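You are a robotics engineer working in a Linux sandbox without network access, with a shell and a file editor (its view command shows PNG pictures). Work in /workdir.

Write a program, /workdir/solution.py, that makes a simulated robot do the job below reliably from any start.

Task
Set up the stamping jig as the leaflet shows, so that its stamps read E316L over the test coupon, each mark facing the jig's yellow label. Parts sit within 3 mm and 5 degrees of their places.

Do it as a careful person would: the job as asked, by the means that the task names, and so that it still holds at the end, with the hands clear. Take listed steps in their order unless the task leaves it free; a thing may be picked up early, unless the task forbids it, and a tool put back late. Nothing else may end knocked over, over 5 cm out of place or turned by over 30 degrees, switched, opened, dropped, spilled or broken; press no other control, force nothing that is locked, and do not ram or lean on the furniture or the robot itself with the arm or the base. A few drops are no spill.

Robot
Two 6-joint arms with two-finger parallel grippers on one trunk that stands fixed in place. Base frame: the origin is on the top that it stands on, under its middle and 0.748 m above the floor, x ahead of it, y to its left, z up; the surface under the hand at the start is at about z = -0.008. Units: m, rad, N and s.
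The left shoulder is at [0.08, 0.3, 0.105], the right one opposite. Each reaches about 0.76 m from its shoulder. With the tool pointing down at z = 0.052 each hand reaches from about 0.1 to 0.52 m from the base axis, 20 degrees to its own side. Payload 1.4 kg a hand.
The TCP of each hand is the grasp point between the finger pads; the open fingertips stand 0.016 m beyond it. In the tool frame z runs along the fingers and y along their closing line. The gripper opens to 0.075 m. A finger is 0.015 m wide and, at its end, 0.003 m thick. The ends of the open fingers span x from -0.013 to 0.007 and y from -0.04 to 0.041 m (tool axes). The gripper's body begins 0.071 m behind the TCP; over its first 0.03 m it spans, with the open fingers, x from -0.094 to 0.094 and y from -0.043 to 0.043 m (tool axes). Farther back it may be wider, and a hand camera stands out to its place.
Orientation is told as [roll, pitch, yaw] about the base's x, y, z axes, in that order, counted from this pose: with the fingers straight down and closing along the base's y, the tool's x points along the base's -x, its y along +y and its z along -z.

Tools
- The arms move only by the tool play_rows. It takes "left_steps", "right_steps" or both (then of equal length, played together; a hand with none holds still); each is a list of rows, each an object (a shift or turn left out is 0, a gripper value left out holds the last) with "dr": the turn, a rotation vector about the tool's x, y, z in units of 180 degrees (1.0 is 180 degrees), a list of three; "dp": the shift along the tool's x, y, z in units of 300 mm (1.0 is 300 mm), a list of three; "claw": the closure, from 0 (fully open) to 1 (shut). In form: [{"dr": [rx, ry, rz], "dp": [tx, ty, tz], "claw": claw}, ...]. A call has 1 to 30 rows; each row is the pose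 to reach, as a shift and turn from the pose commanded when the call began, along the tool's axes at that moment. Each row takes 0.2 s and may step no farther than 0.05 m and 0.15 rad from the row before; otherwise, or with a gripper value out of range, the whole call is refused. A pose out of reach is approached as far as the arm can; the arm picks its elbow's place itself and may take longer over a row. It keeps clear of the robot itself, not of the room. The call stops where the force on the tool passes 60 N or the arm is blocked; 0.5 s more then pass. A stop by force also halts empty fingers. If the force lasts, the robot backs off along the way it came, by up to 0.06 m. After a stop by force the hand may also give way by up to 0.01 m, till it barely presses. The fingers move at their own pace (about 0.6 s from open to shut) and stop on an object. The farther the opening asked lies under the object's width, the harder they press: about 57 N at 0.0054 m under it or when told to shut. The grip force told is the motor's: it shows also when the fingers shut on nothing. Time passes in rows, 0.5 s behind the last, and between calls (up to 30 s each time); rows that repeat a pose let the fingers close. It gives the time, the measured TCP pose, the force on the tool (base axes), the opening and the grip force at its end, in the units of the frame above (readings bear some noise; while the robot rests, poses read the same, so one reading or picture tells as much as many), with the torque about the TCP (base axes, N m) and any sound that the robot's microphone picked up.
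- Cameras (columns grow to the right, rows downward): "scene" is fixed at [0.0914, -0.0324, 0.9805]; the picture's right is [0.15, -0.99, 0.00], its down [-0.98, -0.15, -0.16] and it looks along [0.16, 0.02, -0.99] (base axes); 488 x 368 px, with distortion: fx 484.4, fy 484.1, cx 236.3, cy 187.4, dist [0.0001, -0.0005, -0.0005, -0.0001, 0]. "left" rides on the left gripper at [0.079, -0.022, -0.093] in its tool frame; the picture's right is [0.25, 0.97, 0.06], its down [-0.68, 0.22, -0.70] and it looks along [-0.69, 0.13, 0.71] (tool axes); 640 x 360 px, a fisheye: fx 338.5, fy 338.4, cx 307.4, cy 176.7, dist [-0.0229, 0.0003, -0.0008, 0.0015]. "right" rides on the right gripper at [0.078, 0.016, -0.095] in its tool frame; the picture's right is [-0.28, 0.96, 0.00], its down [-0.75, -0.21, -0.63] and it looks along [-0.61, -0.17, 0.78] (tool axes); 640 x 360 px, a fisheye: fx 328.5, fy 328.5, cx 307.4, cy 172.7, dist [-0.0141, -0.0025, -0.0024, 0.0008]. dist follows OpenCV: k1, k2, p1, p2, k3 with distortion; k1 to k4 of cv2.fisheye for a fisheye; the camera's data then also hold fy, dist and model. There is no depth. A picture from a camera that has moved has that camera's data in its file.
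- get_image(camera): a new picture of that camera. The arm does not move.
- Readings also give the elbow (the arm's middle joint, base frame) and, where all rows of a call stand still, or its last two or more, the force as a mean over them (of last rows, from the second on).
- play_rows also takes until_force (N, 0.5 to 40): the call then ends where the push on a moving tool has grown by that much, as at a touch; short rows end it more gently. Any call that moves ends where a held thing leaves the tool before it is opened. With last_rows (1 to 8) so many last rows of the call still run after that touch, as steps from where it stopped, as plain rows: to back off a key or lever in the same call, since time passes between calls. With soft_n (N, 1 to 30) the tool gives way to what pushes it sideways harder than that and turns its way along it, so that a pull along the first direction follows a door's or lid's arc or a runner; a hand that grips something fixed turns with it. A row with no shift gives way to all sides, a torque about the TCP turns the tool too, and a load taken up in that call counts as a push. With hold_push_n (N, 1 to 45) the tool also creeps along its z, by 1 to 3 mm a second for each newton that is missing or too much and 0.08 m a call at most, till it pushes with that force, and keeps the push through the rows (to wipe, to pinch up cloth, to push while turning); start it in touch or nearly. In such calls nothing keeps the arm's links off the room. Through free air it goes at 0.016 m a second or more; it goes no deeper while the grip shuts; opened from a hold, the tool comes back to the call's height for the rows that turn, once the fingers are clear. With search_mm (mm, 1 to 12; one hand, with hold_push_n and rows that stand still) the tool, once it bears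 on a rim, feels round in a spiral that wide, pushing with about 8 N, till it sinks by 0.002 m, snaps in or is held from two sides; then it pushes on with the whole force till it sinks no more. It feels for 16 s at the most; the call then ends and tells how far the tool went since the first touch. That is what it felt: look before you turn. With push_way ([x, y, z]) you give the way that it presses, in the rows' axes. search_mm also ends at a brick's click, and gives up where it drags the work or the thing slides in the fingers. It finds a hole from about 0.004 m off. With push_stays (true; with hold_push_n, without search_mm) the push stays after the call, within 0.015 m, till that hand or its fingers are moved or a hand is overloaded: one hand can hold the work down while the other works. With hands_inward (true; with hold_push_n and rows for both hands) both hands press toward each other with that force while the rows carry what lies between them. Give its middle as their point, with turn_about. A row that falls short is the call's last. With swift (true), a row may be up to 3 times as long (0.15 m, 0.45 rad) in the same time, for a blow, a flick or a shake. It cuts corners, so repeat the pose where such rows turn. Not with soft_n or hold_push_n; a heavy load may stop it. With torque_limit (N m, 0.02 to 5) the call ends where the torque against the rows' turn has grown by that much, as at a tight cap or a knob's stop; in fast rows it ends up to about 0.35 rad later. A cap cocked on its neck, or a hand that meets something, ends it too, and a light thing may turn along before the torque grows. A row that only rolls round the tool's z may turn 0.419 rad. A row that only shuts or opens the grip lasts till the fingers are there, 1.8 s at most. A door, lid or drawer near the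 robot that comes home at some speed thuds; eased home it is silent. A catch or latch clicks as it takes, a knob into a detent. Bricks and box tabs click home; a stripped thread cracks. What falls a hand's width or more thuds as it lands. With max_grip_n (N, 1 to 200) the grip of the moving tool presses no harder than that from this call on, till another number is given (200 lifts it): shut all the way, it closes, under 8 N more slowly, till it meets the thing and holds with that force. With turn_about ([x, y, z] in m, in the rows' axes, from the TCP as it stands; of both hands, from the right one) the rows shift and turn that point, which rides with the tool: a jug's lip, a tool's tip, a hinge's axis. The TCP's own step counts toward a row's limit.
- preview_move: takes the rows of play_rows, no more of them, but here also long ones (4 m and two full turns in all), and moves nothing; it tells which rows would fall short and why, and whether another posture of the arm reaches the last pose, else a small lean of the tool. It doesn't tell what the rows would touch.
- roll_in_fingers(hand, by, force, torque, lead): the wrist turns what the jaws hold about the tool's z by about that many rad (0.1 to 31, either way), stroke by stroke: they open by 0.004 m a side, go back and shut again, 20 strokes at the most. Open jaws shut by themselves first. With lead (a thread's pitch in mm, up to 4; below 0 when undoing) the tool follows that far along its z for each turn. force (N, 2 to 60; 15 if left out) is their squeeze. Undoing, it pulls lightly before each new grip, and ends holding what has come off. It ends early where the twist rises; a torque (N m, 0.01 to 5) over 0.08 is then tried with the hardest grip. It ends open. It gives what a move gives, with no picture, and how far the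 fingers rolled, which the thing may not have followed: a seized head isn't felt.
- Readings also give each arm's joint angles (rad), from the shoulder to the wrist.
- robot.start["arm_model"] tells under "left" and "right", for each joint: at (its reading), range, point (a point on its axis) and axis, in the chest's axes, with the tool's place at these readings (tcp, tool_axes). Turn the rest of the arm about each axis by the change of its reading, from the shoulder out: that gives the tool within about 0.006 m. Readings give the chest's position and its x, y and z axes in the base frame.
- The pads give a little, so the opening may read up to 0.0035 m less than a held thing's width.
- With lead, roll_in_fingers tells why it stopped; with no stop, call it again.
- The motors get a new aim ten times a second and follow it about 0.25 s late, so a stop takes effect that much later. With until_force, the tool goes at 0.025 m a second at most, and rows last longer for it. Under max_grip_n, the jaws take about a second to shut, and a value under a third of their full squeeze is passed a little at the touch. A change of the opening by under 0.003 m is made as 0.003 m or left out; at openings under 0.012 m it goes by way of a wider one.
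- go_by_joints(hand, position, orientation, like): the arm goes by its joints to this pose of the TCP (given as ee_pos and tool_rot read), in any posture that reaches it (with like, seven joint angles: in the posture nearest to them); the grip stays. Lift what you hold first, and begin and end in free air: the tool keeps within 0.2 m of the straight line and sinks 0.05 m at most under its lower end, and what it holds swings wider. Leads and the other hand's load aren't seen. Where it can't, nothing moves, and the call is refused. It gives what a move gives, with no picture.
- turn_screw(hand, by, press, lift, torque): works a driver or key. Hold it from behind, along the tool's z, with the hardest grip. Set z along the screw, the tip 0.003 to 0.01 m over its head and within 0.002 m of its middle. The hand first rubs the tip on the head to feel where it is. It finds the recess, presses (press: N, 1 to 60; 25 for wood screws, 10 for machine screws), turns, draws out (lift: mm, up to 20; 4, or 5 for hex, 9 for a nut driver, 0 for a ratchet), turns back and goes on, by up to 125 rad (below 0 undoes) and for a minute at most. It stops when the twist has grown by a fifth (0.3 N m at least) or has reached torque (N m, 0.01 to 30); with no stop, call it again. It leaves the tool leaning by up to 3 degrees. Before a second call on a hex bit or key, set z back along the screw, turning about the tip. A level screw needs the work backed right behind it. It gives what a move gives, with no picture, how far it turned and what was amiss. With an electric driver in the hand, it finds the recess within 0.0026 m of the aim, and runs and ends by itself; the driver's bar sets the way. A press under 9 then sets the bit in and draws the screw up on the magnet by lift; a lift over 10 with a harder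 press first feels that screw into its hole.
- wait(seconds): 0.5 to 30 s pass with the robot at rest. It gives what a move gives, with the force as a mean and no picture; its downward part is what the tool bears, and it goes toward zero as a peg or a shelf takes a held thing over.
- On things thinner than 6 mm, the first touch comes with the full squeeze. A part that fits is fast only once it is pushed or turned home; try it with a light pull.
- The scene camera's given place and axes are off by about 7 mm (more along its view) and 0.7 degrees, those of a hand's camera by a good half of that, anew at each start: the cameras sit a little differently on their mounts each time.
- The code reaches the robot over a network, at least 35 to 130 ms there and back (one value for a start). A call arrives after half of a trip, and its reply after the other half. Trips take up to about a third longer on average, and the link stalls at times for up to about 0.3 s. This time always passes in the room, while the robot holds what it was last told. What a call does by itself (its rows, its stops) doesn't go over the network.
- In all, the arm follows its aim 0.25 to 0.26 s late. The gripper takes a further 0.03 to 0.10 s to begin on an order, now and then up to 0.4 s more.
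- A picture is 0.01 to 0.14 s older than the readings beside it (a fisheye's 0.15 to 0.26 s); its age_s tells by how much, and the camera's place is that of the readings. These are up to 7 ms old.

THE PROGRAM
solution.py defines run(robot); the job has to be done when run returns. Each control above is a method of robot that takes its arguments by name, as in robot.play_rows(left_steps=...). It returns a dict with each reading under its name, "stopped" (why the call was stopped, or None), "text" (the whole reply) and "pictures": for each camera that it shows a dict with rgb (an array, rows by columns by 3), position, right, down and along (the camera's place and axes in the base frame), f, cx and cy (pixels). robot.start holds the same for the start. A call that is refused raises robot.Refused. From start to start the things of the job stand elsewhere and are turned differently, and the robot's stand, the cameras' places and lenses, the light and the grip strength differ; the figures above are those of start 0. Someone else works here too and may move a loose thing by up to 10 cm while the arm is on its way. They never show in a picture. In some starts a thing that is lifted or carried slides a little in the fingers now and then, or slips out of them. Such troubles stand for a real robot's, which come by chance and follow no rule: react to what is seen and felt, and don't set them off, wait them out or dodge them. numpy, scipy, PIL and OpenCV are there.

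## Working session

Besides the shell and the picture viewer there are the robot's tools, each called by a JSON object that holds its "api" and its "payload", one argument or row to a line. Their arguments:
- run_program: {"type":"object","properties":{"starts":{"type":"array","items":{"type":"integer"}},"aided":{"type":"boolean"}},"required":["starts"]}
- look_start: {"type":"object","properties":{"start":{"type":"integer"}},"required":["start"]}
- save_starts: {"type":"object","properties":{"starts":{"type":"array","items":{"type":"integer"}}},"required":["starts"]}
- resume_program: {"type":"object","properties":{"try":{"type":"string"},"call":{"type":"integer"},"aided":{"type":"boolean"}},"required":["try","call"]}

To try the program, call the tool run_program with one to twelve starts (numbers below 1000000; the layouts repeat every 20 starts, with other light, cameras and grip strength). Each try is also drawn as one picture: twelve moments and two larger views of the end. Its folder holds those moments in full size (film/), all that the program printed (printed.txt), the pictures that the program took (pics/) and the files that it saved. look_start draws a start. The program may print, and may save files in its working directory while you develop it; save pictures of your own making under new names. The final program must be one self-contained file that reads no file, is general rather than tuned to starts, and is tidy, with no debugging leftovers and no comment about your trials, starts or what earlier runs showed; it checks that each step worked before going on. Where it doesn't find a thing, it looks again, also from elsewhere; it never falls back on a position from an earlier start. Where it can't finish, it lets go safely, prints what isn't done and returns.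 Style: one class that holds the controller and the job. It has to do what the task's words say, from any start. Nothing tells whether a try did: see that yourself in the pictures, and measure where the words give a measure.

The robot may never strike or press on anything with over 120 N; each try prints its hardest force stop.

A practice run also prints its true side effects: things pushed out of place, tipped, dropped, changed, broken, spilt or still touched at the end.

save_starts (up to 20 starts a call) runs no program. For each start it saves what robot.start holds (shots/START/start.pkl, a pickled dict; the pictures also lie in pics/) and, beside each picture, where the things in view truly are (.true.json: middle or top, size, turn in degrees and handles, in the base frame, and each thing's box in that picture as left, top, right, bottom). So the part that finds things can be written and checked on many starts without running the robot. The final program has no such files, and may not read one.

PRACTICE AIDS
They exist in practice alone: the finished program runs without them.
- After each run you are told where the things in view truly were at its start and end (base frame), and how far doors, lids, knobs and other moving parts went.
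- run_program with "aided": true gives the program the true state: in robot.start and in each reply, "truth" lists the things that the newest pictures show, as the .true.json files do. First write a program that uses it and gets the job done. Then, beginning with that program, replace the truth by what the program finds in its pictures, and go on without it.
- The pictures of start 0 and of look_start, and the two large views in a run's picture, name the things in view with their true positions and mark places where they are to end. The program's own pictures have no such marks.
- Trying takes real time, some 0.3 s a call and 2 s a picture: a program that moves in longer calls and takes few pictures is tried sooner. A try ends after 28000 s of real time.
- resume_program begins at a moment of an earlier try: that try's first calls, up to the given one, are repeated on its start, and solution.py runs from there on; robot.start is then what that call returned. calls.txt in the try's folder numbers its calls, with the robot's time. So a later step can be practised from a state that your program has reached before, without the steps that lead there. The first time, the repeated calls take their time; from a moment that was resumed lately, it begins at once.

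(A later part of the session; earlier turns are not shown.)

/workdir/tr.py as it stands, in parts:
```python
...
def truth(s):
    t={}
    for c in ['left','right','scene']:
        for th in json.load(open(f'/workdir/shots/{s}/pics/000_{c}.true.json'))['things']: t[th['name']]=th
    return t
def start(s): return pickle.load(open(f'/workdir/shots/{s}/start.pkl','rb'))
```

```bash
cd /workdir && cat src/c_fit.py src/d_find.py
```

```text
# ---------------------------------------------------------------- fitting shapes to pictures

def make_view(picture, camera):
    """A picture with its camera's pose, its brightness and two colour differences."""
    rgb = cv2.GaussianBlur(picture["rgb"].astype(np.float32), (0, 0), 0.7)
    mix = np.array([[1 / 3, 1 / 3, 1 / 3], [1, -1, 0], [0.5, 0.5, -1]], np.float32)
    return Record(picture=picture, camera=camera, rgb=rgb, tones=rgb @ mix.T, slopes=None,
                  hand=None, screens=np.zeros((0, 6, 4)))


def sample(image, pixels, how=cv2.INTER_LINEAR):
    rows = pixels.reshape(-1, pixels.shape[-2], 2).astype(np.float32)
    values = cv2.remap(image, rows, None, how, borderMode=cv2.BORDER_REPLICATE)
    return values.reshape(pixels.shape[:-1] + image.shape[2:])


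def in_picture(view, pixels, rim=3):
    height, width = view.rgb.shape[:2]
    return ((pixels > rim) & (pixels < [width - 1 - rim, height - 1 - rim])).all(-1)


def visible_edges(view, form, seen, screens):
    """Middles, pixels and pixel spans of the edge pieces that the camera can see.

    seen is the shape's pose in the camera's frame, screens are other solids in that frame.
    """
    eye = inv(seen)[:3, 3]
    across = np.cross(UP, eye - form.pins)
    across *= 3.75 / norm(across)[..., None]
    edges = np.concatenate([form.edges, form.pins + across, form.pins - across])
    middles = edges.mean(1)
    ends = project(view.picture, apply(seen, edges))
    pixels, spans = project(view.picture, apply(seen, middles)), ends[:, 1] - ends[:, 0]
    keep = in_picture(view, pixels) & (norm(spans) > 1.5)
    keep &= ~hidden(middles, eye, np.concatenate([form.solids, screens @ seen]))
    return middles[keep], pixels[keep], spans[keep]


def edges_nearby(view, pixels, spans, reach):
    """Across each piece: the normal, and offsets and strengths of the four clearest edges."""
    normals = spans[:, ::-1] * [-1, 1] / norm(spans)[:, None]
    steps = np.arange(-reach - 1, reach + 1.01, 0.5)
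    grid = (pixels[:, None, None] + normals[:, None, None] * steps[:, None]
            + spans[:, None, None] * np.linspace(-0.3, 0.3, 5)[:, None, None])
    tones = sample(view.tones, grid, cv2.INTER_CUBIC).mean(1)
    slope = norm(tones[:, 2:] - tones[:, :-2]) * 140 / (tones[:, 1:-1, 0] + 40)
    before, here, after = slope[:, :-2], slope[:, 1:-1], slope[:, 2:]
    strengths = np.where((here > before) & (here >= after) & (here > 2), here / (here + 6), 0)
    offsets = steps[2:-2] + 0.25 * (before - after) / np.minimum(before - 2 * here + after, -1e-6)
    best = np.argsort(-strengths, 1)[:, :4]
    return normals, np.take_along_axis(offsets, best, 1), np.take_along_axis(strengths, best, 1)


def spread(place, angle, pivot=(0, 0, 0), axes=None):
    """How firmly a pose is known: the information matrix for these deviations (mm, degrees)."""
    axes = np.eye(3) if axes is None else axes
    change = np.zeros((6, 6))
    change[:3, :3] = change[3:, 3:] = axes.T
    change[:3, 3:] = axes.T @ np.cross(np.eye(3), np.asarray(pivot, float)).T
    change /= np.r_[np.ones(3) * place, np.ones(3) * angle * DEG][:, None]
    return change.T @ change


def fit_edges(view, form, seen, expected, prior, screens, reaches=(10, 6, 4, 3)):
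    """Refines a pose in the camera's frame so that the shape's edges lie on the picture's."""
    nudges = np.array([0.01] * 3 + [1e-4] * 3)
    for reach in reaches:
        middles, start, spans = visible_edges(view, form, seen, screens)
        if len(middles) < 10:
            return None
        normals, offsets, strengths = edges_nearby(view, start, spans, reach)
        moved = np.stack([middles] + [apply(twist(step), middles) for step in np.diag(nudges)])
        for width in np.geomspace(0.6 * reach, max(0.7, reach / 6), 4):
            across = ((project(view.picture, apply(seen, moved)) - start) * normals).sum(-1)
            slopes = (across[1:] - across[0]).T / nudges
            misses = offsets - across[0][:, None]
            weights = strengths / (1 + (misses / width) ** 2) ** 2
            chosen = np.arange(len(middles)), weights.argmax(1)
            weights, misses = weights[chosen], misses[chosen]
            firmness = slopes.T @ (slopes * weights[:, None]) / width ** 2
            pull = slopes.T @ (weights * misses) / width ** 2
            pull -= prior @ untwist(inv(expected) @ seen)
            seen = seen @ twist(np.linalg.solve(firmness + prior, pull))
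    away = untwist(inv(expected) @ seen)
    return Record(seen=seen, pose=view.camera @ seen, firmness=firmness, count=len(weights),
                  score=(weights.sum() - 0.25 * away @ prior @ away) / (len(weights) + 8))


def slope_maps(view):
    """For eight directions, how clearly an edge of that direction passes near each pixel."""
    if view.slopes is None:
        right, down = cv2.Sobel(view.tones, -1, 1, 0) / 8, cv2.Sobel(view.tones, -1, 0, 1) / 8
        gain = 140 / (view.tones[..., 0] + 40)
        sizes = [norm(down * math.cos(a) - right * math.sin(a)) * gain
                 for a in np.arange(8) * math.pi / 8]
        view.slopes = []
        for i in range(8):
            power = np.maximum(0, sizes[i] - 1.5 * sizes[i - 4]) ** 2
            clear = cv2.dilate(power / (power + 36), np.ones((3, 3)))
            view.slopes.append(cv2.GaussianBlur(clear, (0, 0), 1.5))
    return view.slopes


def likely_shifts(view, form, seen, screens, reach):
    """Scored poses that shift the shape's picture, by up to reach pixels, onto edges."""
    _, pixels, spans = visible_edges(view, form, seen, screens)
    ways = np.round(np.arctan2(spans[:, 1], spans[:, 0]) / math.pi * 8).astype(int) % 8
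    votes = np.zeros((2 * reach + 1, 2 * reach + 1), np.float32)
    for way, clear in enumerate(slope_maps(view)):
        clear = np.pad(clear, reach, constant_values=0.2)
        for x, y in pixels[ways == way].round().astype(int):
            votes += clear[y:y + 2 * reach + 1, x:x + 2 * reach + 1]
    rows, columns = np.nonzero(votes == cv2.dilate(votes, np.ones((7, 7))))
    middle = apply(seen, form.edges.mean((0, 1)))
    turned = project(view.picture, middle + 1e-4 * np.cross(np.eye(3), middle))
    to_turn = np.linalg.pinv((turned - project(view.picture, middle)).T / 1e-4)
    return [(votes[rows[i], columns[i]] / (len(pixels) + 8),
             frame(axes=turn(to_turn @ [columns[i] - reach, rows[i] - reach])) @ seen)
            for i in np.argsort(-votes[rows, columns])[:3]]


def match(view, form, pose, prior, screens, reach=12, variants=(np.zeros(6),), tries=3):
    """The best fit of a shape near a pose in the room, or None if too little is in view."""
    expected = inv(view.camera) @ pose
    starts = [start for step in variants
              for start in likely_shifts(view, form, expected @ twist(step), screens, reach)]
    starts = [expected] + [seen for _, seen in sorted(starts, key=lambda s: -s[0])[:tries]]
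    fits = [fit_edges(view, form, seen, expected, prior, screens) for seen in starts]
    return max(filter(None, fits), key=lambda fit: fit.score, default=None)


# ---------------------------------------------------------------- finding things by colour

CELL = 2.5
BENCH = np.stack(np.meshgrid(np.arange(20, 620, CELL), np.arange(-540, 560, CELL),
                             indexing="ij"), -1)


def from_above(view, height):
    """The picture laid on a level plane: logarithms of its colours, and where it is known."""
    points = apply(inv(view.camera), np.dstack([BENCH, np.full(BENCH.shape[:2], height)]))
    pixels = project(view.picture, points)
    known = in_picture(view, pixels)
    if view.hand:
        known &= norm(points) < 3.3 * (view.camera[2, 3] - height)
        known[known] = ~hidden(points[known], np.zeros(3), view.screens)
    rgb = cv2.GaussianBlur(view.rgb, (0, 0), 1.0) if view.hand else view.rgb
    return np.log(sample(rgb, pixels) + 10), known.astype(np.float32)


def best_places(known, score, symmetry, height, count=4):
    """The level poses at which score(probe) peaks, best first.

    probe(map, points) gives the map's mean and deviation at these points of the thing,
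    for every place of the thing at once, and NaN where too few of them are in view.
    """
    rows, columns = np.nonzero(known)
    if len(rows) == 0:
        return []
    window = np.s_[rows.min():rows.max() + 1, columns.min():columns.max() + 1]
    (height_n, width_n), rim = known[window].shape, 48
    best, yaws = np.zeros((2, height_n, width_n), np.float32)
    padded = {}

    def probe(values, points):
        if id(values) not in padded:
            powers = np.stack([known[window] * values[window] ** n for n in range(3)])
            padded[id(values)] = np.pad(powers, ((0, 0), (rim, rim), (rim, rim)))
        cells = (np.array(points) @ turn([0, 0, yaw])[:2, :2].T / CELL).round().astype(int) + rim
        n, total, squares = sum(padded[id(values)][:, i:i + height_n, j:j + width_n]
                                for i, j in cells)
        n = np.where(n >= 0.65 * len(points), n, np.nan)
        return total / n, np.sqrt(np.maximum(squares / n - (total / n) ** 2, 0))

    for yaw in np.arange(0, 360 / symmetry, 6) * DEG:
        scores = np.nan_to_num(score(probe))
        yaws[scores > best] = yaw
        best = np.maximum(best, scores)
    rows, columns = np.nonzero((best == cv2.dilate(best, np.ones((15, 15)))) & (best > 0))
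    order = np.argsort(-best[rows, columns])[:count]
    return [Record(score=best[i, j], pose=level([*BENCH[window][i, j], height], yaws[i, j]))
            for i, j in zip(rows[order], columns[order])]


def grid(xs, ys):
    return list(itertools.product(xs, ys))


def spot_jig(view, foot, scale):
    """A grey slab on the wooden top, with a yellow label along one side."""
    logs, known = from_above(view, foot + JIG_TOP * scale)
    warm = np.clip(logs[..., 0] - logs[..., 2], -0.3, 0.7)
    yellow = np.clip(logs[..., :2].min(-1) - logs[..., 2], -0.3, 0.6)
    label = np.array(grid((-26, -13, 0, 13, 26), (-31,))) * scale
    slab = np.array(grid((-64, -48, 48, 64), (-29,)) + grid((-30, -10, 10, 30), (-18,))
                    + grid((-64, -32, 0, 32, 64), (29,))) * scale
    around = np.array(grid((-60, -20, 20, 60), (-62, 62)) + grid((-102, 102), (-20, 20))) * scale

    def score(probe):
        on_label, on_slab = probe(yellow, label), probe(yellow, slab)
        inside, outside = probe(warm, slab), probe(warm, around)
        marked = on_label[0] - on_slab[0] - on_label[1] - 2 * on_slab[1]
        apart = outside[0] - inside[0] - 2 * inside[1]
        return np.maximum(marked, 0) * np.sqrt(np.maximum(apart, 0))

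    return best_places(known, score, 1, foot)


def spot_coupon(view, foot, scale):
    """A plain grey strip with warmer colours all round."""
    logs, known = from_above(view, foot + COUPON_SIZE[2] * scale)
    warm = np.clip(logs[..., 0] - logs[..., 2], -0.2, 0.7)
    strip = np.array(grid((-46, -23, 0, 23, 46), (-8, 8))) * scale
    sides = [np.array(grid((-44, -22, 0, 22, 44), (y,))) * scale for y in (-27, 27)]
    ends = np.array(grid((-70, 70), (-8, 0, 8))) * scale

    def score(probe):
        inside = probe(warm, strip)
        around = [probe(warm, points) for points in sides + [ends]]
        lowest = np.min([mean - 0.5 * deviation for mean, deviation in around], 0)
        return lowest - inside[0] - 2 * inside[1]

    return best_places(known, score, 2, foot)


def spot_bar(view, foot, scale):
    """A row of five dark holes in an orange strip."""
    logs, known = from_above(view, foot + BAR_SIZE[2] * scale)
    bright, warm = logs[..., 0], np.clip(logs[..., 0] - logs[..., 2], 0, 0.8)
    holes = np.array(HOLES) * scale
    webs = np.array(grid((-53, -30, -10, 10, 30, 53), (0,))) * scale
    rims = np.array(grid((-40, -20, 0, 20, 40), (-10.5, 10.5))) * scale

    def score(probe):
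        dark, web, rim = (probe(bright, points) for points in (holes, webs, rims))
        deep = np.minimum(web[0] - 0.4 * web[1], rim[0] - 0.4 * rim[1]) - dark[0] - 0.6 * dark[1]
        return np.maximum(deep, 0) * probe(warm, rims)[0] ** 2

    return best_places(known, score, 2, foot)


def spot_block(view, foot, scale):
    """Two rows of four posts whose colours differ from the wood around them."""
    logs, known = from_above(view, foot + 66 * scale)
    hues = logs[..., :2] - logs[..., 1:]
    hues[known == 0] = np.median(hues[known > 0], 0) if known.any() else 0
    coded = np.clip(hues * 80 + 128, 0, 255).astype(np.uint8)
    wood = (np.dstack([cv2.medianBlur(coded[..., i].copy(), 25) for i in range(2)]) - 128.0) / 80
    odd = (np.tanh(norm(hues - wood) / 0.4) ** 2).astype(np.float32)
    posts = cv2.blur(cv2.dilate(odd * (wood.sum(-1) > 0.12), np.ones((4, 4))), (4, 4), anchor=(1, 1))
    slots = np.array(SLOTS) * scale
    between = np.array(grid((-45, 0, 45), (-35, 0, 35)) + grid((-67, -22, 22, 67), (0,))) * scale

    def score(probe):
        on_posts = probe(posts, slots)
        return on_posts[0] - 0.5 * on_posts[1] - 0.8 * probe(odd, between)[0]

    return best_places(known, score, 2, foot)
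```

```bash
cd /workdir && cat kin.py explib.py tr.py mon.py
```

```text
import numpy as np
from scipy.spatial.transform import Rotation as Rot
from explib import rpy,to_rpy
def rv(w): return Rot.from_rotvec(w).as_matrix()
class Arm:
    def __init__(s,d,h):
        m=d['arm_model'][h]; J=[0,1,3,4,5,6]
        A=np.array(d['chest axes']).T; c=np.array(d['chest position'])
        s.at=np.array(m['at'])[J]; s.rng=np.array(m['range'])[J]
        s.pt=np.array(m['point'])[J]@A.T+c; s.ax=np.array(m['axis'])[J]@A.T; s.ax/=np.linalg.norm(s.ax,axis=1)[:,None]
        s.T=np.eye(4); s.T[:3,3]=A@m['tcp']+c; s.T[:3,:3]=Rot.from_matrix(A@np.array(m['tool_axes']).T).as_matrix()
        s.q0=np.array([0,0,np.pi/2,np.pi/2,np.pi/2,0])
        T,P,X=s.fk(s.q0,True); s.home=(T,P,X)
    def fk(s,q,full=False):
        M=np.eye(4); P=[];X=[]
        for p,a,d in zip(s.pt,s.ax,q-s.at):
            P.append(M[:3,:3]@p+M[:3,3]); X.append(M[:3,:3]@a)
            E=np.eye(4); E[:3,:3]=rv(a*d); E[:3,3]=p-E[:3,:3]@p; M=M@E
        return (M@s.T,np.array(P),np.array(X)) if full else M@s.T
    def ik(s,p,R):
        T,P,X=s.home
        W0=np.array([P[5,0],P[5,1],P[4,2]])
        D=R@T[:3,:3].T
        W=p+D@(W0-T[:3,3])
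        az=np.arctan2(W[1]-P[0,1],W[0]-P[0,0])
        a,b,c=Rot.from_matrix(rv([0,0,-az])@D).as_euler('YXZ')
        w=rv([0,0,-az])@(W-P[0])+P[0]+rv([0,a,0])@(P[3]-W0)-P[1]
        u=P[2]-P[1]; v=P[3]-P[2]; l1=np.hypot(u[0],u[2]); l2=np.hypot(v[0],v[2]); r=np.hypot(w[0],w[2])
        ce=(r*r-l1*l1-l2*l2)/(2*l1*l2)
        if abs(ce)>1: return None
        e=np.arccos(ce); q2=np.arctan2(w[0],w[2])-np.arctan2(l2*np.sin(e),l1+l2*np.cos(e))
        q4=e-np.arctan2(v[0],v[2])
        return s.q0+np.array([az*X[0,2],q2,q4,a-q2-q4,b*X[4,0],c*X[5,2]])
    def margin(s,p,R):
        q=s.ik(p,R)
        if q is None: return -1
        lo=s.rng[:,0].copy(); lo[2]=0.6
        return np.minimum(q-lo,s.rng[:,1]-q).min()
if __name__=='__main__':
    import pickle
    from tr import *
    d=start(0); A={h:Arm(d,h) for h in('left','right')}
    print(A['left'].home[0].round(4),A['left'].home[1].round(4),A['right'].home[0].round(4),A['right'].home[1].round(4))
    for e in pickle.load(open('runs/003_start0/log.pkl','rb'))[:-1:2]:
        h=e['cam']; r=e['read']; q=np.array(r[h+'_joint angles'])[[0,1,3,4,5,6]]
        print(h,q,((A[h].fk(q)[:3,3]-r[h+'_ee_pos'])*1e3).round(1),(A[h].ik(np.array(r[h+'_ee_pos']),rpy(*r[h+'_tool_rot']))-q).round(4))
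    for z in np.arange(0.02,0.26,0.02):
        ok=[r for r in np.arange(0,0.55,0.005) if A['left'].margin(np.array([0.06+r,0.3,z]),rpy(0,0,0))>0.03]
        print(round(z,2),(round(min(ok),3),round(max(ok),3)) if ok else None)
import numpy as np, pickle, cv2, time
from scipy.spatial.transform import Rotation as Rot
R0=np.diag([-1.,1.,-1.])
def rpy(r,p,y): return Rot.from_euler('xyz',[r,p,y]).as_matrix()@R0
def to_rpy(R): return Rot.from_matrix(R@R0).as_euler('xyz')
class X:
    def __init__(s,robot):
        s.r=robot; s.last=robot.start; s.log=[]
        s.cmd={h:s.pose(h) for h in('left','right')}
    def pose(s,h): return np.array(s.last[h+'_ee_pos']),rpy(*s.last[h+'_tool_rot'])
    def rows(s,h,p,R,step=0.03,astep=0.12,hold=0,claw=None):
        p0,Ra=s.cmd[h]; d=Ra.T@(np.array(p)-p0); w=Rot.from_matrix(Ra.T@R).as_rotvec()
        n=int(max(1,np.ceil(np.linalg.norm(d)/step),np.ceil(np.linalg.norm(w)/astep)))
        rows=[dict(dp=(d*min(1,(i+1)/n)/0.3).tolist(),dr=(w*min(1,(i+1)/n)/np.pi).tolist()) for i in range(n+hold)]
        if claw is not None:
            for r in rows: r['claw']=claw
        return rows
    def move(s,h,p,R=None,step=0.03,astep=0.12,hold=0,claw=None,**kw):
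        if R is None: R=s.cmd[h][1]
        t=time.time()
        s.last=s.r.play_rows(**{h+'_steps':s.rows(h,p,R,step,astep,hold,claw)},**kw)
        s.cmd[h]=(np.array(p,float),R)
        s.report(h)
    def joints(s,h,p,R):
        s.last=s.r.go_by_joints(hand=h,position=list(map(float,p)),orientation=to_rpy(R).tolist())
        s.cmd[h]=(np.array(p,float),R); s.report(h)
    def report(s,h):
        q,Q=s.pose(h); p,R=s.cmd[h]
        print(h,'t',s.last['clock'],'cmd',p.round(4),'err mm',((q-p)*1e3).round(1),'deg',np.degrees(Rot.from_matrix(Q@R.T).as_rotvec()).round(2),'F',s.last[h+'_contact_force'],'open',s.last[h+'_opening'],s.last['stopped'],list(s.last.get('pictures',{})))
    def pic(s,c,tag=''):
        r=s.r.get_image(camera=c)
        s.log.append(dict(tag=tag,cam=c,pic=r['pictures'][c],read={k:v for k,v in s.last.items() if k!='pictures'},reply={k:v for k,v in r.items() if k!='pictures'},cmd=dict(s.cmd)))
        return r
    def save(s): pickle.dump(s.log,open('log.pkl','wb'))
import json,pickle
def truth(s):
    t={}
    for c in ['left','right','scene']:
        for th in json.load(open(f'/workdir/shots/{s}/pics/000_{c}.true.json'))['things']: t[th['name']]=th
    return t
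def start(s): return pickle.load(open(f'/workdir/shots/{s}/start.pkl','rb'))
import sys,cv2,numpy as np
# usage: mon.py out cols scale rot files...
out,cols,sc,rot=sys.argv[1],int(sys.argv[2]),float(sys.argv[3]),int(sys.argv[4])
ims=[]
for f in sys.argv[5:]:
    im=cv2.imread(f)
    if rot: im=np.ascontiguousarray(im[::-1,::-1])
    im=cv2.resize(im,(int(640*sc),int(360*sc)),interpolation=cv2.INTER_CUBIC if sc>=1 else cv2.INTER_AREA)
    cv2.putText(im,f.split('/')[-1][:-4],(3,14),0,0.5,(0,0,255),1)
    ims.append(im)
while len(ims)%cols: ims.append(np.zeros_like(ims[0]))
cv2.imwrite(out,np.vstack([np.hstack(ims[i:i+cols]) for i in range(0,len(ims),cols)]))
```

```bash
cd /workdir && cat solution.py | head -120; cat errfit.py; cat tfind.py; cat fing2.py
```

```text
import numpy as np, pickle, cv2, time
from scipy.spatial.transform import Rotation as Rot
R0=np.diag([-1.,1.,-1.])
def rpy(r,p,y): return Rot.from_euler('xyz',[r,p,y]).as_matrix()@R0
def to_rpy(R): return Rot.from_matrix(R@R0).as_euler('xyz')
class X:
    def __init__(s,robot):
        s.r=robot; s.last=robot.start; s.log=[]
        s.cmd={h:s.pose(h) for h in('left','right')}
    def pose(s,h): return np.array(s.last[h+'_ee_pos']),rpy(*s.last[h+'_tool_rot'])
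    def rows(s,h,p,R,step=0.03,astep=0.12,hold=0,claw=None):
        p0,Ra=s.cmd[h]; d=Ra.T@(np.array(p)-p0); w=Rot.from_matrix(Ra.T@R).as_rotvec()
        n=int(max(1,np.ceil(np.linalg.norm(d)/step),np.ceil(np.linalg.norm(w)/astep)))
        rows=[dict(dp=(d*min(1,(i+1)/n)/0.3).tolist(),dr=(w*min(1,(i+1)/n)/np.pi).tolist()) for i in range(n+hold)]
        if claw is not None:
            for r in rows: r['claw']=claw
        return rows
    def move(s,h,p,R=None,step=0.03,astep=0.12,hold=0,claw=None,**kw):
        if R is None: R=s.cmd[h][1]
        t=time.time()
        s.last=s.r.play_rows(**{h+'_steps':s.rows(h,p,R,step,astep,hold,claw)},**kw)
        s.cmd[h]=(np.array(p,float),R)
        s.report(h)
    def joints(s,h,p,R):
        s.last=s.r.go_by_joints(hand=h,position=list(map(float,p)),orientation=to_rpy(R).tolist())
        s.cmd[h]=(np.array(p,float),R); s.report(h)
    def report(s,h):
        q,Q=s.pose(h); p,R=s.cmd[h]
        print(h,'t',s.last['clock'],'cmd',p.round(4),'err mm',((q-p)*1e3).round(1),'deg',np.degrees(Rot.from_matrix(Q@R.T).as_rotvec()).round(2),'F',s.last[h+'_contact_force'],'open',s.last[h+'_opening'],s.last['stopped'],list(s.last.get('pictures',{})))
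    def pic(s,c,tag=''):
        r=s.r.get_image(camera=c)
        s.log.append(dict(tag=tag,cam=c,pic=r['pictures'][c],read={k:v for k,v in s.last.items() if k!='pictures'},reply={k:v for k,v in r.items() if k!='pictures'},cmd=dict(s.cmd)))
        return r
    def save(s): pickle.dump(s.log,open('log.pkl','wb'))
def rv(w): return Rot.from_rotvec(w).as_matrix()
class Arm:
    def __init__(s,d,h):
        m=d['arm_model'][h]; J=[0,1,3,4,5,6]
        A=np.array(d['chest axes']).T; c=np.array(d['chest position'])
        s.at=np.array(m['at'])[J]; s.rng=np.array(m['range'])[J]
        s.pt=np.array(m['point'])[J]@A.T+c; s.ax=np.array(m['axis'])[J]@A.T; s.ax/=np.linalg.norm(s.ax,axis=1)[:,None]
        s.T=np.eye(4); s.T[:3,3]=A@m['tcp']+c; s.T[:3,:3]=Rot.from_matrix(A@np.array(m['tool_axes']).T).as_matrix()
        s.q0=np.array([0,0,np.pi/2,np.pi/2,np.pi/2,0])
        T,P,X=s.fk(s.q0,True); s.home=(T,P,X)
    def fk(s,q,full=False):
        M=np.eye(4); P=[];X=[]
        for p,a,d in zip(s.pt,s.ax,q-s.at):
            P.append(M[:3,:3]@p+M[:3,3]); X.append(M[:3,:3]@a)
            E=np.eye(4); E[:3,:3]=rv(a*d); E[:3,3]=p-E[:3,:3]@p; M=M@E
        return (M@s.T,np.array(P),np.array(X)) if full else M@s.T
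    def ik(s,p,R):
        T,P,X=s.home
        W0=np.array([P[5,0],P[5,1],P[4,2]])
        D=R@T[:3,:3].T
        W=p+D@(W0-T[:3,3])
        az=np.arctan2(W[1]-P[0,1],W[0]-P[0,0])
        a,b,c=Rot.from_matrix(rv([0,0,-az])@D).as_euler('YXZ')
        w=rv([0,0,-az])@(W-P[0])+P[0]+rv([0,a,0])@(P[3]-W0)-P[1]
        u=P[2]-P[1]; v=P[3]-P[2]; l1=np.hypot(u[0],u[2]); l2=np.hypot(v[0],v[2]); r=np.hypot(w[0],w[2])
        ce=(r*r-l1*l1-l2*l2)/(2*l1*l2)
        if abs(ce)>1: return None
        e=np.arccos(ce); q2=np.arctan2(w[0],w[2])-np.arctan2(l2*np.sin(e),l1+l2*np.cos(e))
        q4=e-np.arctan2(v[0],v[2])
        return s.q0+np.array([az*X[0,2],q2,q4,a-q2-q4,b*X[4,0],c*X[5,2]])
    def margin(s,p,R):
        q=s.ik(p,R)
        if q is None: return -1
        lo=s.rng[:,0].copy(); lo[2]=0.6
        return np.minimum(q-lo,s.rng[:,1]-q).min()
def run(robot):
    X.report=lambda s,h:None
    x=X(robot); A={h:Arm(robot.start,h) for h in('left','right')}
    h='right'; a=A[h]
    x.move(h,[0.3,-0.25,0.15],rpy(0,-0.2,0.3),hold=0)
    x.move(h,[0.24,-0.02,0.14],rpy(0,-0.2,0.3),hold=2)
    q0=a.ik(*x.cmd[h]); T0=a.fk(q0); p0,R0_=x.cmd[h]
    rec=[]
    def seq(tag,dqs):
        pa,Ra=x.cmd[h]; rows=[]
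        for dq in dqs:
            T=a.fk(q0+np.ones(6)*dq*1e-3); p,R=p0+T[:3,3]-T0[:3,3],T[:3,:3]@T0[:3,:3].T@R0_
            rows.append(dict(dp=(Ra.T@(p-pa)/0.3).tolist(),dr=(Rot.from_matrix(Ra.T@R).as_rotvec()/np.pi).tolist()))
        x.last=robot.play_rows(right_steps=rows); x.cmd[h]=(p,R)
        rec.append((tag,np.ones(6)*dqs[-1],(a.ik(*x.pose(h))-q0)*1e3,(np.array(x.last[h+'_joint angles'])[[0,1,3,4,5,6]]-q0)*1e3))
    for k in range(4): seq('stroke',[-20,-40,-40,-25,-12,-4,0,0])
    for k in range(1,7): seq('stroke+',[-20,-40,-40,-25+k,-12+k,-4+k,k,k])
    for k in range(7,21): seq('ramp',[k,k])
    for k in (0,0,1,2,3,4,5): seq('dither',[k+(-1)**i*a_ for i,a_ in enumerate(np.linspace(24,0,17))])
    for k in (0,0,1,2,3,4,5): seq('dither2',[k+(-1)**(i//2)*a_ for i,a_ in enumerate(np.repeat(np.linspace(18,0,12),2))])
    for k in (8,10,12,14,16,18,20,22,24): seq('pulse%d'%k,[5+k,5,5])
    pickle.dump(rec,open('rec.pkl','wb'))
import pickle
from vis import *; from kin import Arm; from tr import *
from scipy.optimize import least_squares
np.set_printoptions(suppress=True,linewidth=200)
F=pickle.load(open('tmp/fits.pkl','rb'))
for s in(0,2,5,9):
  d=start(s)
  for h in('left','right'):
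    A=Arm(d,h); V=[o for o in F if o.s==s and o.h==h and o.res.score>0.33 and len(o.res.w)>70]
    names=sorted(set(o.name for o in V))
    for o in V:
        o.qr=A.ik(o.tool[:3,3],o.tool[:3,:3]); o.qc=A.ik(*o.cmd); o.F0=inv(A.fk(o.qr))
        T,P,X=A.fk(o.qr,True); com=[(P[1]+P[2])/2,(P[2]+P[3])/2,P[5]]; ms=[1.47,0.98,1.4]
        o.tau=np.array([sum(m*np.cross(c-P[j],[0,0,-9.81])@X[j] for k,(c,m) in enumerate(zip(com,ms)) if k+1>=min(j,3)) for j in range(6)])
    for mode in('off','off+sag+lash'):
        def res(x,full=False):
            out=[]
            for o in V:
                dq=x[:6]+(x[25:31]*o.tau+x[31:37]*np.tanh((o.qc-o.qr)/0.003))*(mode!='off')
                C=A.fk(o.qr+dq)@o.F0@o.C@twist(x[6:12]); k=names.index(o.name)
                T=inv(C)@o.obj@twist(x[12+6*k:18+6*k]); T[:3,3]*=1000/(o.sc+x[24])
                e=untwist(inv(o.res.T)@T); out.append(np.r_[e[:3],np.degrees(e[3:])])
            if full: return np.array(out)
            pr=np.r_[[.05]*6,[.003]*3,[.005]*3,*[[.0005]*3+([.1,.1,.01] if n=='guide bar' else [.001,.001,.005]) for n in names],.003,[.005]*6,[.01]*6]
            if 'guide bar' in names: pr[12+6*names.index('guide bar')+2]=0.01
            return np.r_[(np.array(out)/[.5,.5,.5,.2,.2,.2]).ravel(),x/pr]
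        x=least_squares(res,np.zeros(37),loss='soft_l1',x_scale=.01).x; r=res(x,True)
        print(s,h,mode,len(V),'rms',(1.48*np.median(abs(r),0)).round(2),'dq',np.degrees(x[:6]).round(1),'mount',(x[6:9]*1e3).round(1),np.degrees(x[9:12]).round(1))
        if mode!='off': print('      sag deg/Nm',np.degrees(x[25:31]).round(2),'lash',np.degrees(x[31:37]).round(2))
import pickle,time,sys
exec(''.join(open(f'src/{f}.py').read() for f in('a_geom','b_shapes','c_fit','d_find')))
from tr import *; from explib import rpy
def tp(t): c=np.array(t['centre'])*1000; return level([c[0],c[1],t['foot_top_z'][0]*1000],t['yaw']*DEG)
SP={'stamping jig base':(spot_jig,0,360),'test coupon':(spot_coupon,20,180),'guide bar':(spot_bar,20,180),'stamp block':(spot_block,0,180)}
def check(v,t,n,tol):
    f,h,sym=SP[n]; c=f(v,-4+h,1.0); T=tp(t[n])
    for i,r in enumerate(c):
        d=norm((r.pose-T)[:2,3]); a=((yaw_of(r.pose)-yaw_of(T))/DEG+sym/2)%sym-sym/2
        if d<tol and abs(a)<20: return f"{i}:{r.score:.2f}/{max([x.score for x in c if x is not r],default=0):.2f}"
    return f'--/{c[0].score if c else 0:.2f}'
t0=time.time()
if 's' in sys.argv[1]:
  for s in range(40):
    p=start(s)['pictures']['scene']; v=make_view(p,told_camera(p)); t=truth(s%20)
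    print(s,*[check(v,t,n,55) for n in SP],end=' | ' if s%2==0 else '\n')
if 'h' in sys.argv[1]:
  for s in(0,2,5,9):
    t=truth(s); out={n:[] for n in SP}
    for e in pickle.load(open(f'runs/005_start{s}/log.pkl','rb')):
        h=e['cam']
        if h=='scene' or e['tag']=='claw': continue
        v=make_view(e['pic'],told_camera(e['pic'])); v.hand=h
        tool=frame(np.array(e['read'][h+'_ee_pos'])*1000,rpy(*e['read'][h+'_tool_rot']))
        v.screens=gripper_solids(75,5)@inv(tool)@v.camera
        for n in ([e['tag']] if e['tag'] in SP else ['test coupon','guide bar']): out[n].append(check(v,t,n,45))
    for n in SP: print(s,n[-6:],*out[n])
print(time.time()-t0)
from fing import *
base=dict(xa=5.5,ya=0,za=16,ta=2.8,xc=-6,zc=16,xd=5.8,yd=7.4,zd=-11,xe=6,ye=20,xf=7,yf=2.5,xg=-55,yg=2.6)
P={f'{k}{t}':v for k,v in base.items() for t in'n'}
def verts(P,t):
    p=NS(**{k[:-1]:v for k,v in P.items() })
    return np.array([(p.xa,p.ya,p.za),(p.xa,p.ya+p.ta,p.za),(p.xc,p.ya,p.zc),(p.xd,p.yd,p.zd),(p.xe,p.ye,-42),(p.xf,p.yf,-42),(p.xg,p.yg,-40)])
def model(P,h,w,eye):
    E=[];fl=[]
    for t in'nf':
        s=(1 if t=='n' else -1)*(1 if h=='right' else -1)
        A,B,C,D,Ee,F,G=(verts(P,t)+[0,w*500,0])*[1,s,1]
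        E+=[(A,B),(B,D),(D,Ee),(A,F),(A,C),(C,G)]
        d=s*eye[1]-w*500-3.5; hid=w<0.006
        fl+=[1,1,1,d>2 and not hid,d<-2 and not hid,d<-2 and not hid]
    S,n=chop(E,np.array([2,5,9,12,3,14]*2))
    return S,np.repeat(np.array(fl,bool),n)
C=cams(); keys=list(P)
for c in C:
    c.V=c.V[:6]
    c.img=[feat(np.repeat(np.minimum(p['rgb'].max(2),130)[...,None],3,2)) for p,w in c.V]
    c.img2=[feat(p['rgb']) for p,w in c.V]
hh=np.array([.01]*3+[1e-4]*3)
def step(cs,reach,final=False,upd=True):
    Hs=np.eye(len(keys))*0.3; gs=np.zeros(len(keys)); sub=[]
    for c in cs:
        Js=[];Ks=[];es=[];sc=[]; eye=inv(c.T)[:3,3]
        for (pic,w),img in zip(c.V,c.img2 if final else c.img):
            S,ok=model(P,c.h,w,eye); M=S.mean(1); U=project(pic,apply(c.T,M)); ok&=(U[:,1]<354)&(U[:,0]>4)&(U[:,0]<635)
            A,B=project(pic,apply(c.T,S[ok,0])),project(pic,apply(c.T,S[ok,1])); M=M[ok];U=U[ok]
            n,d,g=profiles(img,A,B,reach); pos,st=peaks(d,g,floor=4); st=st/(st+10); sig=max(0.7,reach*0.35)
            ww=st/(1+(pos/sig)**2)**2; k=ww.argmax(1); I=np.arange(len(k)); ww=ww[I,k]; sc.append(ww.mean()); ww=np.sqrt(ww)/sig; e=pos[I,k]
            Js.append(np.stack([((project(pic,apply(twist(np.eye(6)[j]*hh[j])@c.T,M))-U)*n).sum(1)/hh[j] for j in range(6)],1)*ww[:,None])
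            Ks.append(np.stack([((project(pic,apply(c.T,model({**P,k:P[k]+.01},c.h,w,eye)[0].mean(1)[ok]))-U)*n).sum(1)/.01 for k in keys],1)*ww[:,None] if upd else np.zeros((len(e),len(keys)))); es.append(e*ww)
        pr=1/np.array([3.5,3.5,6,.005,.005,.005]); x=untwist(c.T@inv(c.T0))
        J=np.vstack(Js+[np.diag(pr)]);K=np.vstack(Ks+[np.zeros((6,len(keys)))]);e=np.concatenate(es+[-pr*x]); c.sc=np.mean(sc); c.x=x
        K2=K-J@np.linalg.lstsq(J,K,rcond=None)[0]; Hs+=K2.T@K2; gs+=K2.T@e; sub.append((J,K,e))
    d=np.linalg.solve(Hs,gs)
    for k,x in zip(keys,d): P[k]+=x
    for c,(J,K,e) in zip(cs,sub): c.T=twist(np.linalg.lstsq(J,e-K@d,rcond=None)[0])@c.T
multi=[c for c in C if len(c.V)>1]
for r in(40,40,30,25,20): step(multi,r,upd=False)
for r in(20,15,12,10,8,6,5,4,4,3): step(multi,r)
print([round(c.sc,2) for c in multi])
for r in(40,40,30,25,20,15,10,7,5,4): step(C,r,upd=False)
good=[c for c in C if c.sc>0.35]; print(len(good))
for r in(4,3,3,2,2,2): step(good,r,True)
print(verts(P,'n').round(2),np.mean([c.sc for c in good]),np.min([c.sc for c in good]))
X=np.array([c.x for c in good]); print(X.mean(0).round(4),X.std(0).round(4))
for c in multi: print(c.s,c.h,(-c.x[:3]).round(1),np.degrees(-c.x[3:]).round(2),round(c.sc,2))
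ims=[]
for c in multi[6:8]:
    for pic,w in (c.V[2],c.V[4]):
        S,ok=model(P,c.h,w,inv(c.T)[:3,3]); r=NS(A=project(pic,apply(c.T,S[ok,0])),B=project(pic,apply(c.T,S[ok,1])),w=np.ones(ok.sum()))
        ims.append(draw(pic,r,1.2)[::-1,::-1][:350,60:720])
cv2.imwrite('tmp/a.png',np.vstack([np.hstack(ims[i:i+2]) for i in range(0,len(ims),2)]))
pickle.dump([(c.s,c.h,c.T,c.sc) for c in C],open('tmp/mounts.pkl','wb'))
```

View /workdir/start0/pics/000_scene.png

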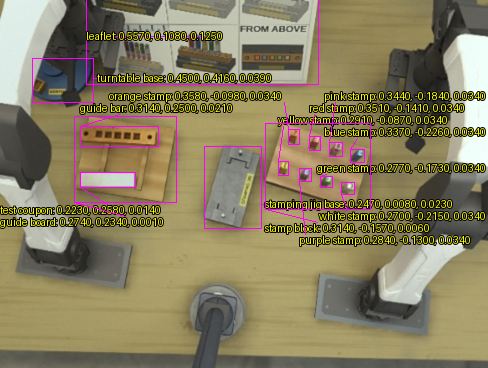

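```bash
cd /workdir && ls runs runs/005_start0 runs/005_start0/pics | head -80; python3 -c "
from tr import *
t=truth(0)
for k,v in t.items(): print(k,{a:b for a,b in v.items() if a not in('box','name')})
d=start(0)
print(d.keys()); print(d['arm_model']); print({k:v for k,v in d['pictures']['left'].items() if k!='rgb'})
"
```

```text
runs:
002_start0
003_start0
005_start0
005_start2
005_start5
005_start9
006_start9
007_start9

runs/005_start0:
calls.txt
film
film.png
log.pkl
pics
printed.txt
solution.py

runs/005_start0/pics:
000_left.json
000_left.png
000_right.json
000_right.png
000_scene.json
000_scene.png
003_scene.json
003_scene.png
005_left.json
005_left.png
007_right.json
007_right.png
010_left.json
010_left.png
012_right.json
012_right.png
014_left.json
014_left.png
016_right.json
016_right.png
019_left.json
019_left.png
021_right.json
021_right.png
025_left.json
025_left.png
027_left.json
027_left.png
029_left.json
029_left.png
032_left.json
032_left.png
034_left.json
034_left.png
036_left.json
036_left.png
039_left.json
039_left.png
043_left.json
043_left.png
045_left.json
045_left.png
047_left.json
047_left.png
050_left.json
050_left.png
052_left.json
052_left.png
055_left.json
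055_left.png
057_left.json
057_left.png
059_left.json
059_left.png
062_left.json
062_left.png
068_right.json
068_right.png
071_right.json
071_right.png
stamping jig base {'centre': [0.247, 0.008, 0.023], 'size': [0.154, 0.077, 0.062], 'yaw': -7.0, 'tilt': 0, 'foot_top_z': [-0.008, 0.054]}
test coupon {'centre': [0.223, 0.258, 0.014], 'size': [0.106, 0.029, 0.01], 'yaw': 99.0, 'tilt': 7, 'foot_top_z': [0.003, 0.026]}
guide bar {'centre': [0.314, 0.25, 0.021], 'size': [0.152, 0.029, 0.019], 'yaw': -85.0, 'tilt': 0, 'foot_top_z': [0.011, 0.03]}
green stamp {'centre': [0.277, -0.173, 0.034], 'size': [0.012, 0.012, 0.077], 'yaw': 81.0, 'tilt': 0, 'foot_top_z': [-0.004, 0.073]}
white stamp {'centre': [0.27, -0.215, 0.034], 'size': [0.012, 0.012, 0.077], 'yaw': 81.0, 'tilt': 0, 'foot_top_z': [-0.004, 0.073]}
blue stamp {'centre': [0.337, -0.226, 0.034], 'size': [0.012, 0.012, 0.077], 'yaw': 81.0, 'tilt': 0, 'foot_top_z': [-0.004, 0.073]}
yellow stamp {'centre': [0.291, -0.087, 0.034], 'size': [0.012, 0.012, 0.077], 'yaw': 81.0, 'tilt': 0, 'foot_top_z': [-0.004, 0.073]}
red stamp {'centre': [0.351, -0.141, 0.034], 'size': [0.012, 0.012, 0.077], 'yaw': 81.0, 'tilt': 0, 'foot_top_z': [-0.004, 0.073]}
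pink stamp {'centre': [0.344, -0.184, 0.034], 'size': [0.012, 0.012, 0.077], 'yaw': -99.0, 'tilt': 0, 'foot_top_z': [-0.004, 0.073]}
turntable base {'centre': [0.45, 0.416, 0.039], 'size': [0.153, 0.153, 0.095], 'yaw': -112.0, 'tilt': 0, 'foot_top_z': [-0.008, 0.087]}
guide board {'centre': [0.274, 0.234, 0.001], 'size': [0.182, 0.154, 0.019], 'yaw': -90.0, 'tilt': 0, 'foot_top_z': [-0.008, 0.011]}
stamp block {'centre': [0.314, -0.157, 0.006], 'size': [0.183, 0.125, 0.029], 'yaw': -99.0, 'tilt': 0, 'foot_top_z': [-0.008, 0.021]}
purple stamp {'centre': [0.284, -0.13, 0.034], 'size': [0.012, 0.012, 0.077], 'yaw': -99.0, 'tilt': 0, 'foot_top_z': [-0.004, 0.073]}
orange stamp {'centre': [0.358, -0.098, 0.034], 'size': [0.012, 0.012, 0.077], 'yaw': -99.0, 'tilt': 0, 'foot_top_z': [-0.004, 0.073]}
leaflet {'centre': [0.557, 0.108, 0.125], 'size': [0.42, 0.193, 0.265], 'yaw': -82.0, 'tilt': 0, 'foot_top_z': [-0.008, 0.257]}
blanket {'centre': [0.227, 0.623, 0.014], 'corners': [[0.137, 0.656, 0.003], [0.181, 0.541, -0.007], [0.326, 0.544, -0.007], [0.252, 0.734, 0.006]], 'top_z': 0.057, 'own_corners': [[0.146, 0.607, -0.005], [0.258, 0.561, -0.007], [0.326, 0.544, -0.007], [0.267, 0.719, -0.007]], 'lies_open': 0.18}
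dict_keys(['stopped', 'text', 'clock', 'left_ee_pos', 'left_tool_rot', 'left_contact_force', 'left_wrist_torque', 'left_opening', 'left_grasp_force', 'left_joint angles', 'left_elbow', 'right_ee_pos', 'right_tool_rot', 'right_contact_force', 'right_wrist_torque', 'right_opening', 'right_grasp_force', 'right_joint angles', 'right_elbow', 'chest position', 'chest axes', 'pictures', 'arm_model'])
{'left': {'at': [0.00803, 0.43424, 0.0, 1.28753, 1.4289, 1.56277, 0.00995], 'range': [[-2.58309, 3.01942], [-1.53589, 2.05949], [0.0, 0.0], [0.03491, 3.05433], [-1.53589, 1.53589], [0.03491, 3.10669], [-2.05949, 2.05949]], 'point': [[0.06, 0.3, -0.0409], [0.08, 0.2998, 0.0], [0.08, 0.2998, 0.0], [0.1911, 0.2989, 0.2395], [0.4423, 0.2969, 0.262], [0.4811, 0.2966, 0.1877], [0.4413, 0.2966, 0.1527]], 'axis': [[0.0, 0.0, -1.0], [0.008, 1.0, 0.0], [0.0, 0.0, 0.0], [0.008, 1.0, 0.0], [0.008, 1.0, 0.0], [0.9999, -0.008, -0.009], [0.0091, 0.008, 0.9999]], 'slides': [False, False, False, False, False, False, False], 'tcp': [0.3961, 0.2955, 0.0221], 'tool_axes': [[-1.0, -0.0018, 0.0091], [-0.0019, 1.0, -0.008], [-0.0091, -0.008, -0.9999]]}, 'right': {'at': [0.00855, 0.44506, 0.0, 1.28526, 1.4289, 1.56277, -0.00367], 'range': [[-2.58309, 3.01942], [-1.53589, 2.05949], [0.0, 0.0], [0.03491, 3.05433], [-1.53589, 1.53589], [0.03491, 3.10669], [-2.05949, 2.05949]], 'point': [[0.06, -0.3, -0.0409], [0.08, -0.2998, 0.0], [0.08, -0.2998, 0.0], [0.1937, -0.2988, 0.2383], [0.4451, -0.2967, 0.2586], [0.4832, -0.2964, 0.1839], [0.4431, -0.2965, 0.1493]], 'axis': [[0.0, 0.0, 1.0], [-0.0085, 1.0, 0.0], [0.0, 0.0, 0.0], [-0.0085, 1.0, 0.0], [-0.0085, 1.0, 0.0], [-0.9998, -0.0085, 0.0177], [-0.0178, 0.0078, -0.9998]], 'slides': [False, False, False, False, False, False, False], 'tcp': [0.3968, -0.296, 0.0191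], 'tool_axes': [[-0.9998, -0.0122, 0.0177], [-0.012, 0.9999, 0.008], [-0.0178, 0.0078, -0.9998]]}}
{'position': array([0.3185, 0.2745, 0.2217]), 'right': array([-0.2499,  0.966 , -0.0654]), 'down': array([0.6864, 0.2244, 0.6917]), 'along': array([ 0.6829,  0.128 , -0.7192]), 'f': 338.5, 'cx': 307.4, 'cy': 176.7, 'fy': 338.4, 'dist': array([-0.0229,  0.0003, -0.0008,  0.0015]), 'model': 'fisheye', 'age_s': 0.238}
```

```bash
cd /workdir && python3 -c "
import pickle
for i,e in enumerate(pickle.load(open('runs/005_start0/log.pkl','rb'))):
    h=e['cam']
    if h!='scene': print(i,e['tag'],h,e['read'][h+'_ee_pos'],e['read'][h+'_tool_rot'])
"; ls runs/005_start0/pics/*.png | tr '\n' ' ' | sed 's#runs/005_start0/pics/##g'; cd runs/005_start0/pics; python3 /workdir/mon.py /workdir/tmp/a.png 3 0.8 1 025_left.png 032_left.png 043_left.png 050_left.png 068_right.png 071_right.png
```

```text
1 claw left [0.2238, 0.4017, 0.1402] [0.003, -0.007, 0.402]
2 claw right [0.2227, -0.4017, 0.1374] [-0.007, -0.003, -0.403]
3 claw left [0.2232, 0.4018, 0.1403] [0.004, -0.003, 0.402]
4 claw right [0.2227, -0.4017, 0.1374] [-0.007, -0.003, -0.403]
5 claw left [0.2231, 0.4017, 0.1404] [0.004, -0.003, 0.402]
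6 claw right [0.2227, -0.4017, 0.1374] [-0.007, -0.003, -0.403]
7 claw left [0.2232, 0.4016, 0.1404] [0.004, -0.004, 0.399]
8 claw right [0.2227, -0.4017, 0.1374] [-0.007, -0.003, -0.403]
9 guide board left [0.2588, 0.2306, 0.1038] [0.053, -0.155, 0.724]
10 guide board left [0.2367, 0.2245, 0.1315] [0.032, -0.201, 0.136]
11 guide board left [0.2531, 0.2538, 0.1039] [-0.009, 0.052, -0.009]
12 guide board left [0.3009, 0.2651, 0.1607] [0.047, 0.197, -2.372]
13 guide board left [0.3134, 0.2666, 0.1429] [0.061, 0.225, -2.272]
14 guide board left [0.2461, 0.2528, 0.1158] [0.012, 0.239, -0.658]
15 guide board left [0.2726, 0.2089, 0.1324] [0.025, -0.37, 1.176]
16 stamping jig base left [0.2758, 0.0528, 0.1339] [-0.019, 0.066, -1.711]
17 stamping jig base left [0.2276, 0.0107, 0.1557] [-0.009, -0.068, -0.529]
18 stamping jig base left [0.2156, 0.0268, 0.1192] [-0.057, -0.148, -0.546]
19 stamping jig base left [0.2541, 0.032, 0.1212] [-0.038, -0.283, -2.129]
20 stamping jig base left [0.2145, 0.0376, 0.149] [0.028, 0.012, 0.079]
21 stamping jig base left [0.221, -0.0056, 0.1424] [-0.087, 0.143, 0.265]
22 stamping jig base left [0.2208, 0.0179, 0.1448] [-0.089, 0.028, -0.402]
23 stamping jig base left [0.219, 0.0381, 0.1438] [-0.052, 0.036, -0.885]
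24 stamping jig base left [0.2115, 0.0247, 0.1306] [-0.009, -0.103, -0.693]
25 stamp block right [0.2916, -0.1376, 0.1309] [0.08, -0.387, -1.024]
26 stamp block right [0.272, -0.1628, 0.139] [0.054, -0.277, 0.858]
27 stamp block right [0.2526, -0.1125, 0.1646] [0.003, -0.213, -0.703]
28 stamp block right [0.249, -0.1544, 0.1543] [0.012, -0.157, -0.07]
29 stamp block right [0.2976, -0.204, 0.1252] [0.007, 0.22, 1.761]
30 stamp block right [0.3275, -0.2043, 0.1639] [-0.04, 0.146, 1.712]
31 stamp block right [0.3124, -0.138, 0.1458] [-0.002, -0.185, -0.555]
32 stamp block right [0.3173, -0.2364, 0.1607] [0.061, -0.318, 1.62]
33 stamping jig base right [0.196, 0.0138, 0.1461] [0.003, -0.213, 0.485]
34 stamping jig base right [0.2787, -0.0294, 0.1497] [-0.047, -0.04, 1.749]
35 stamping jig base right [0.2488, -0.0141, 0.1266] [0.056, -0.1, 1.257]
36 stamping jig base right [0.2121, 0.0046, 0.1297] [0.091, 0.093, -0.692]
37 stamping jig base right [0.23, -0.0052, 0.1522] [0.014, -0.229, 1.124]
38 stamping jig base right [0.2434, -0.0252, 0.1642] [-0.021, -0.315, 1.593]
000_left.png 000_right.png 000_scene.png 003_scene.png 005_left.png 007_right.png 010_left.png 012_right.png 014_left.png 016_right.png 019_left.png 021_right.png 025_left.png 027_left.png 029_left.png 032_left.png 034_left.png 036_left.png 039_left.png 043_left.png 045_left.png 047_left.png 050_left.png 052_left.png 055_left.png 057_left.png 059_left.png 062_left.png 068_right.png 071_right.png 073_right.png 076_right.png 078_right.png 081_right.png 083_right.png 086_right.png 088_right.png 091_right.png 093_right.png 096_right.png 098_right.png 100_right.png 
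```

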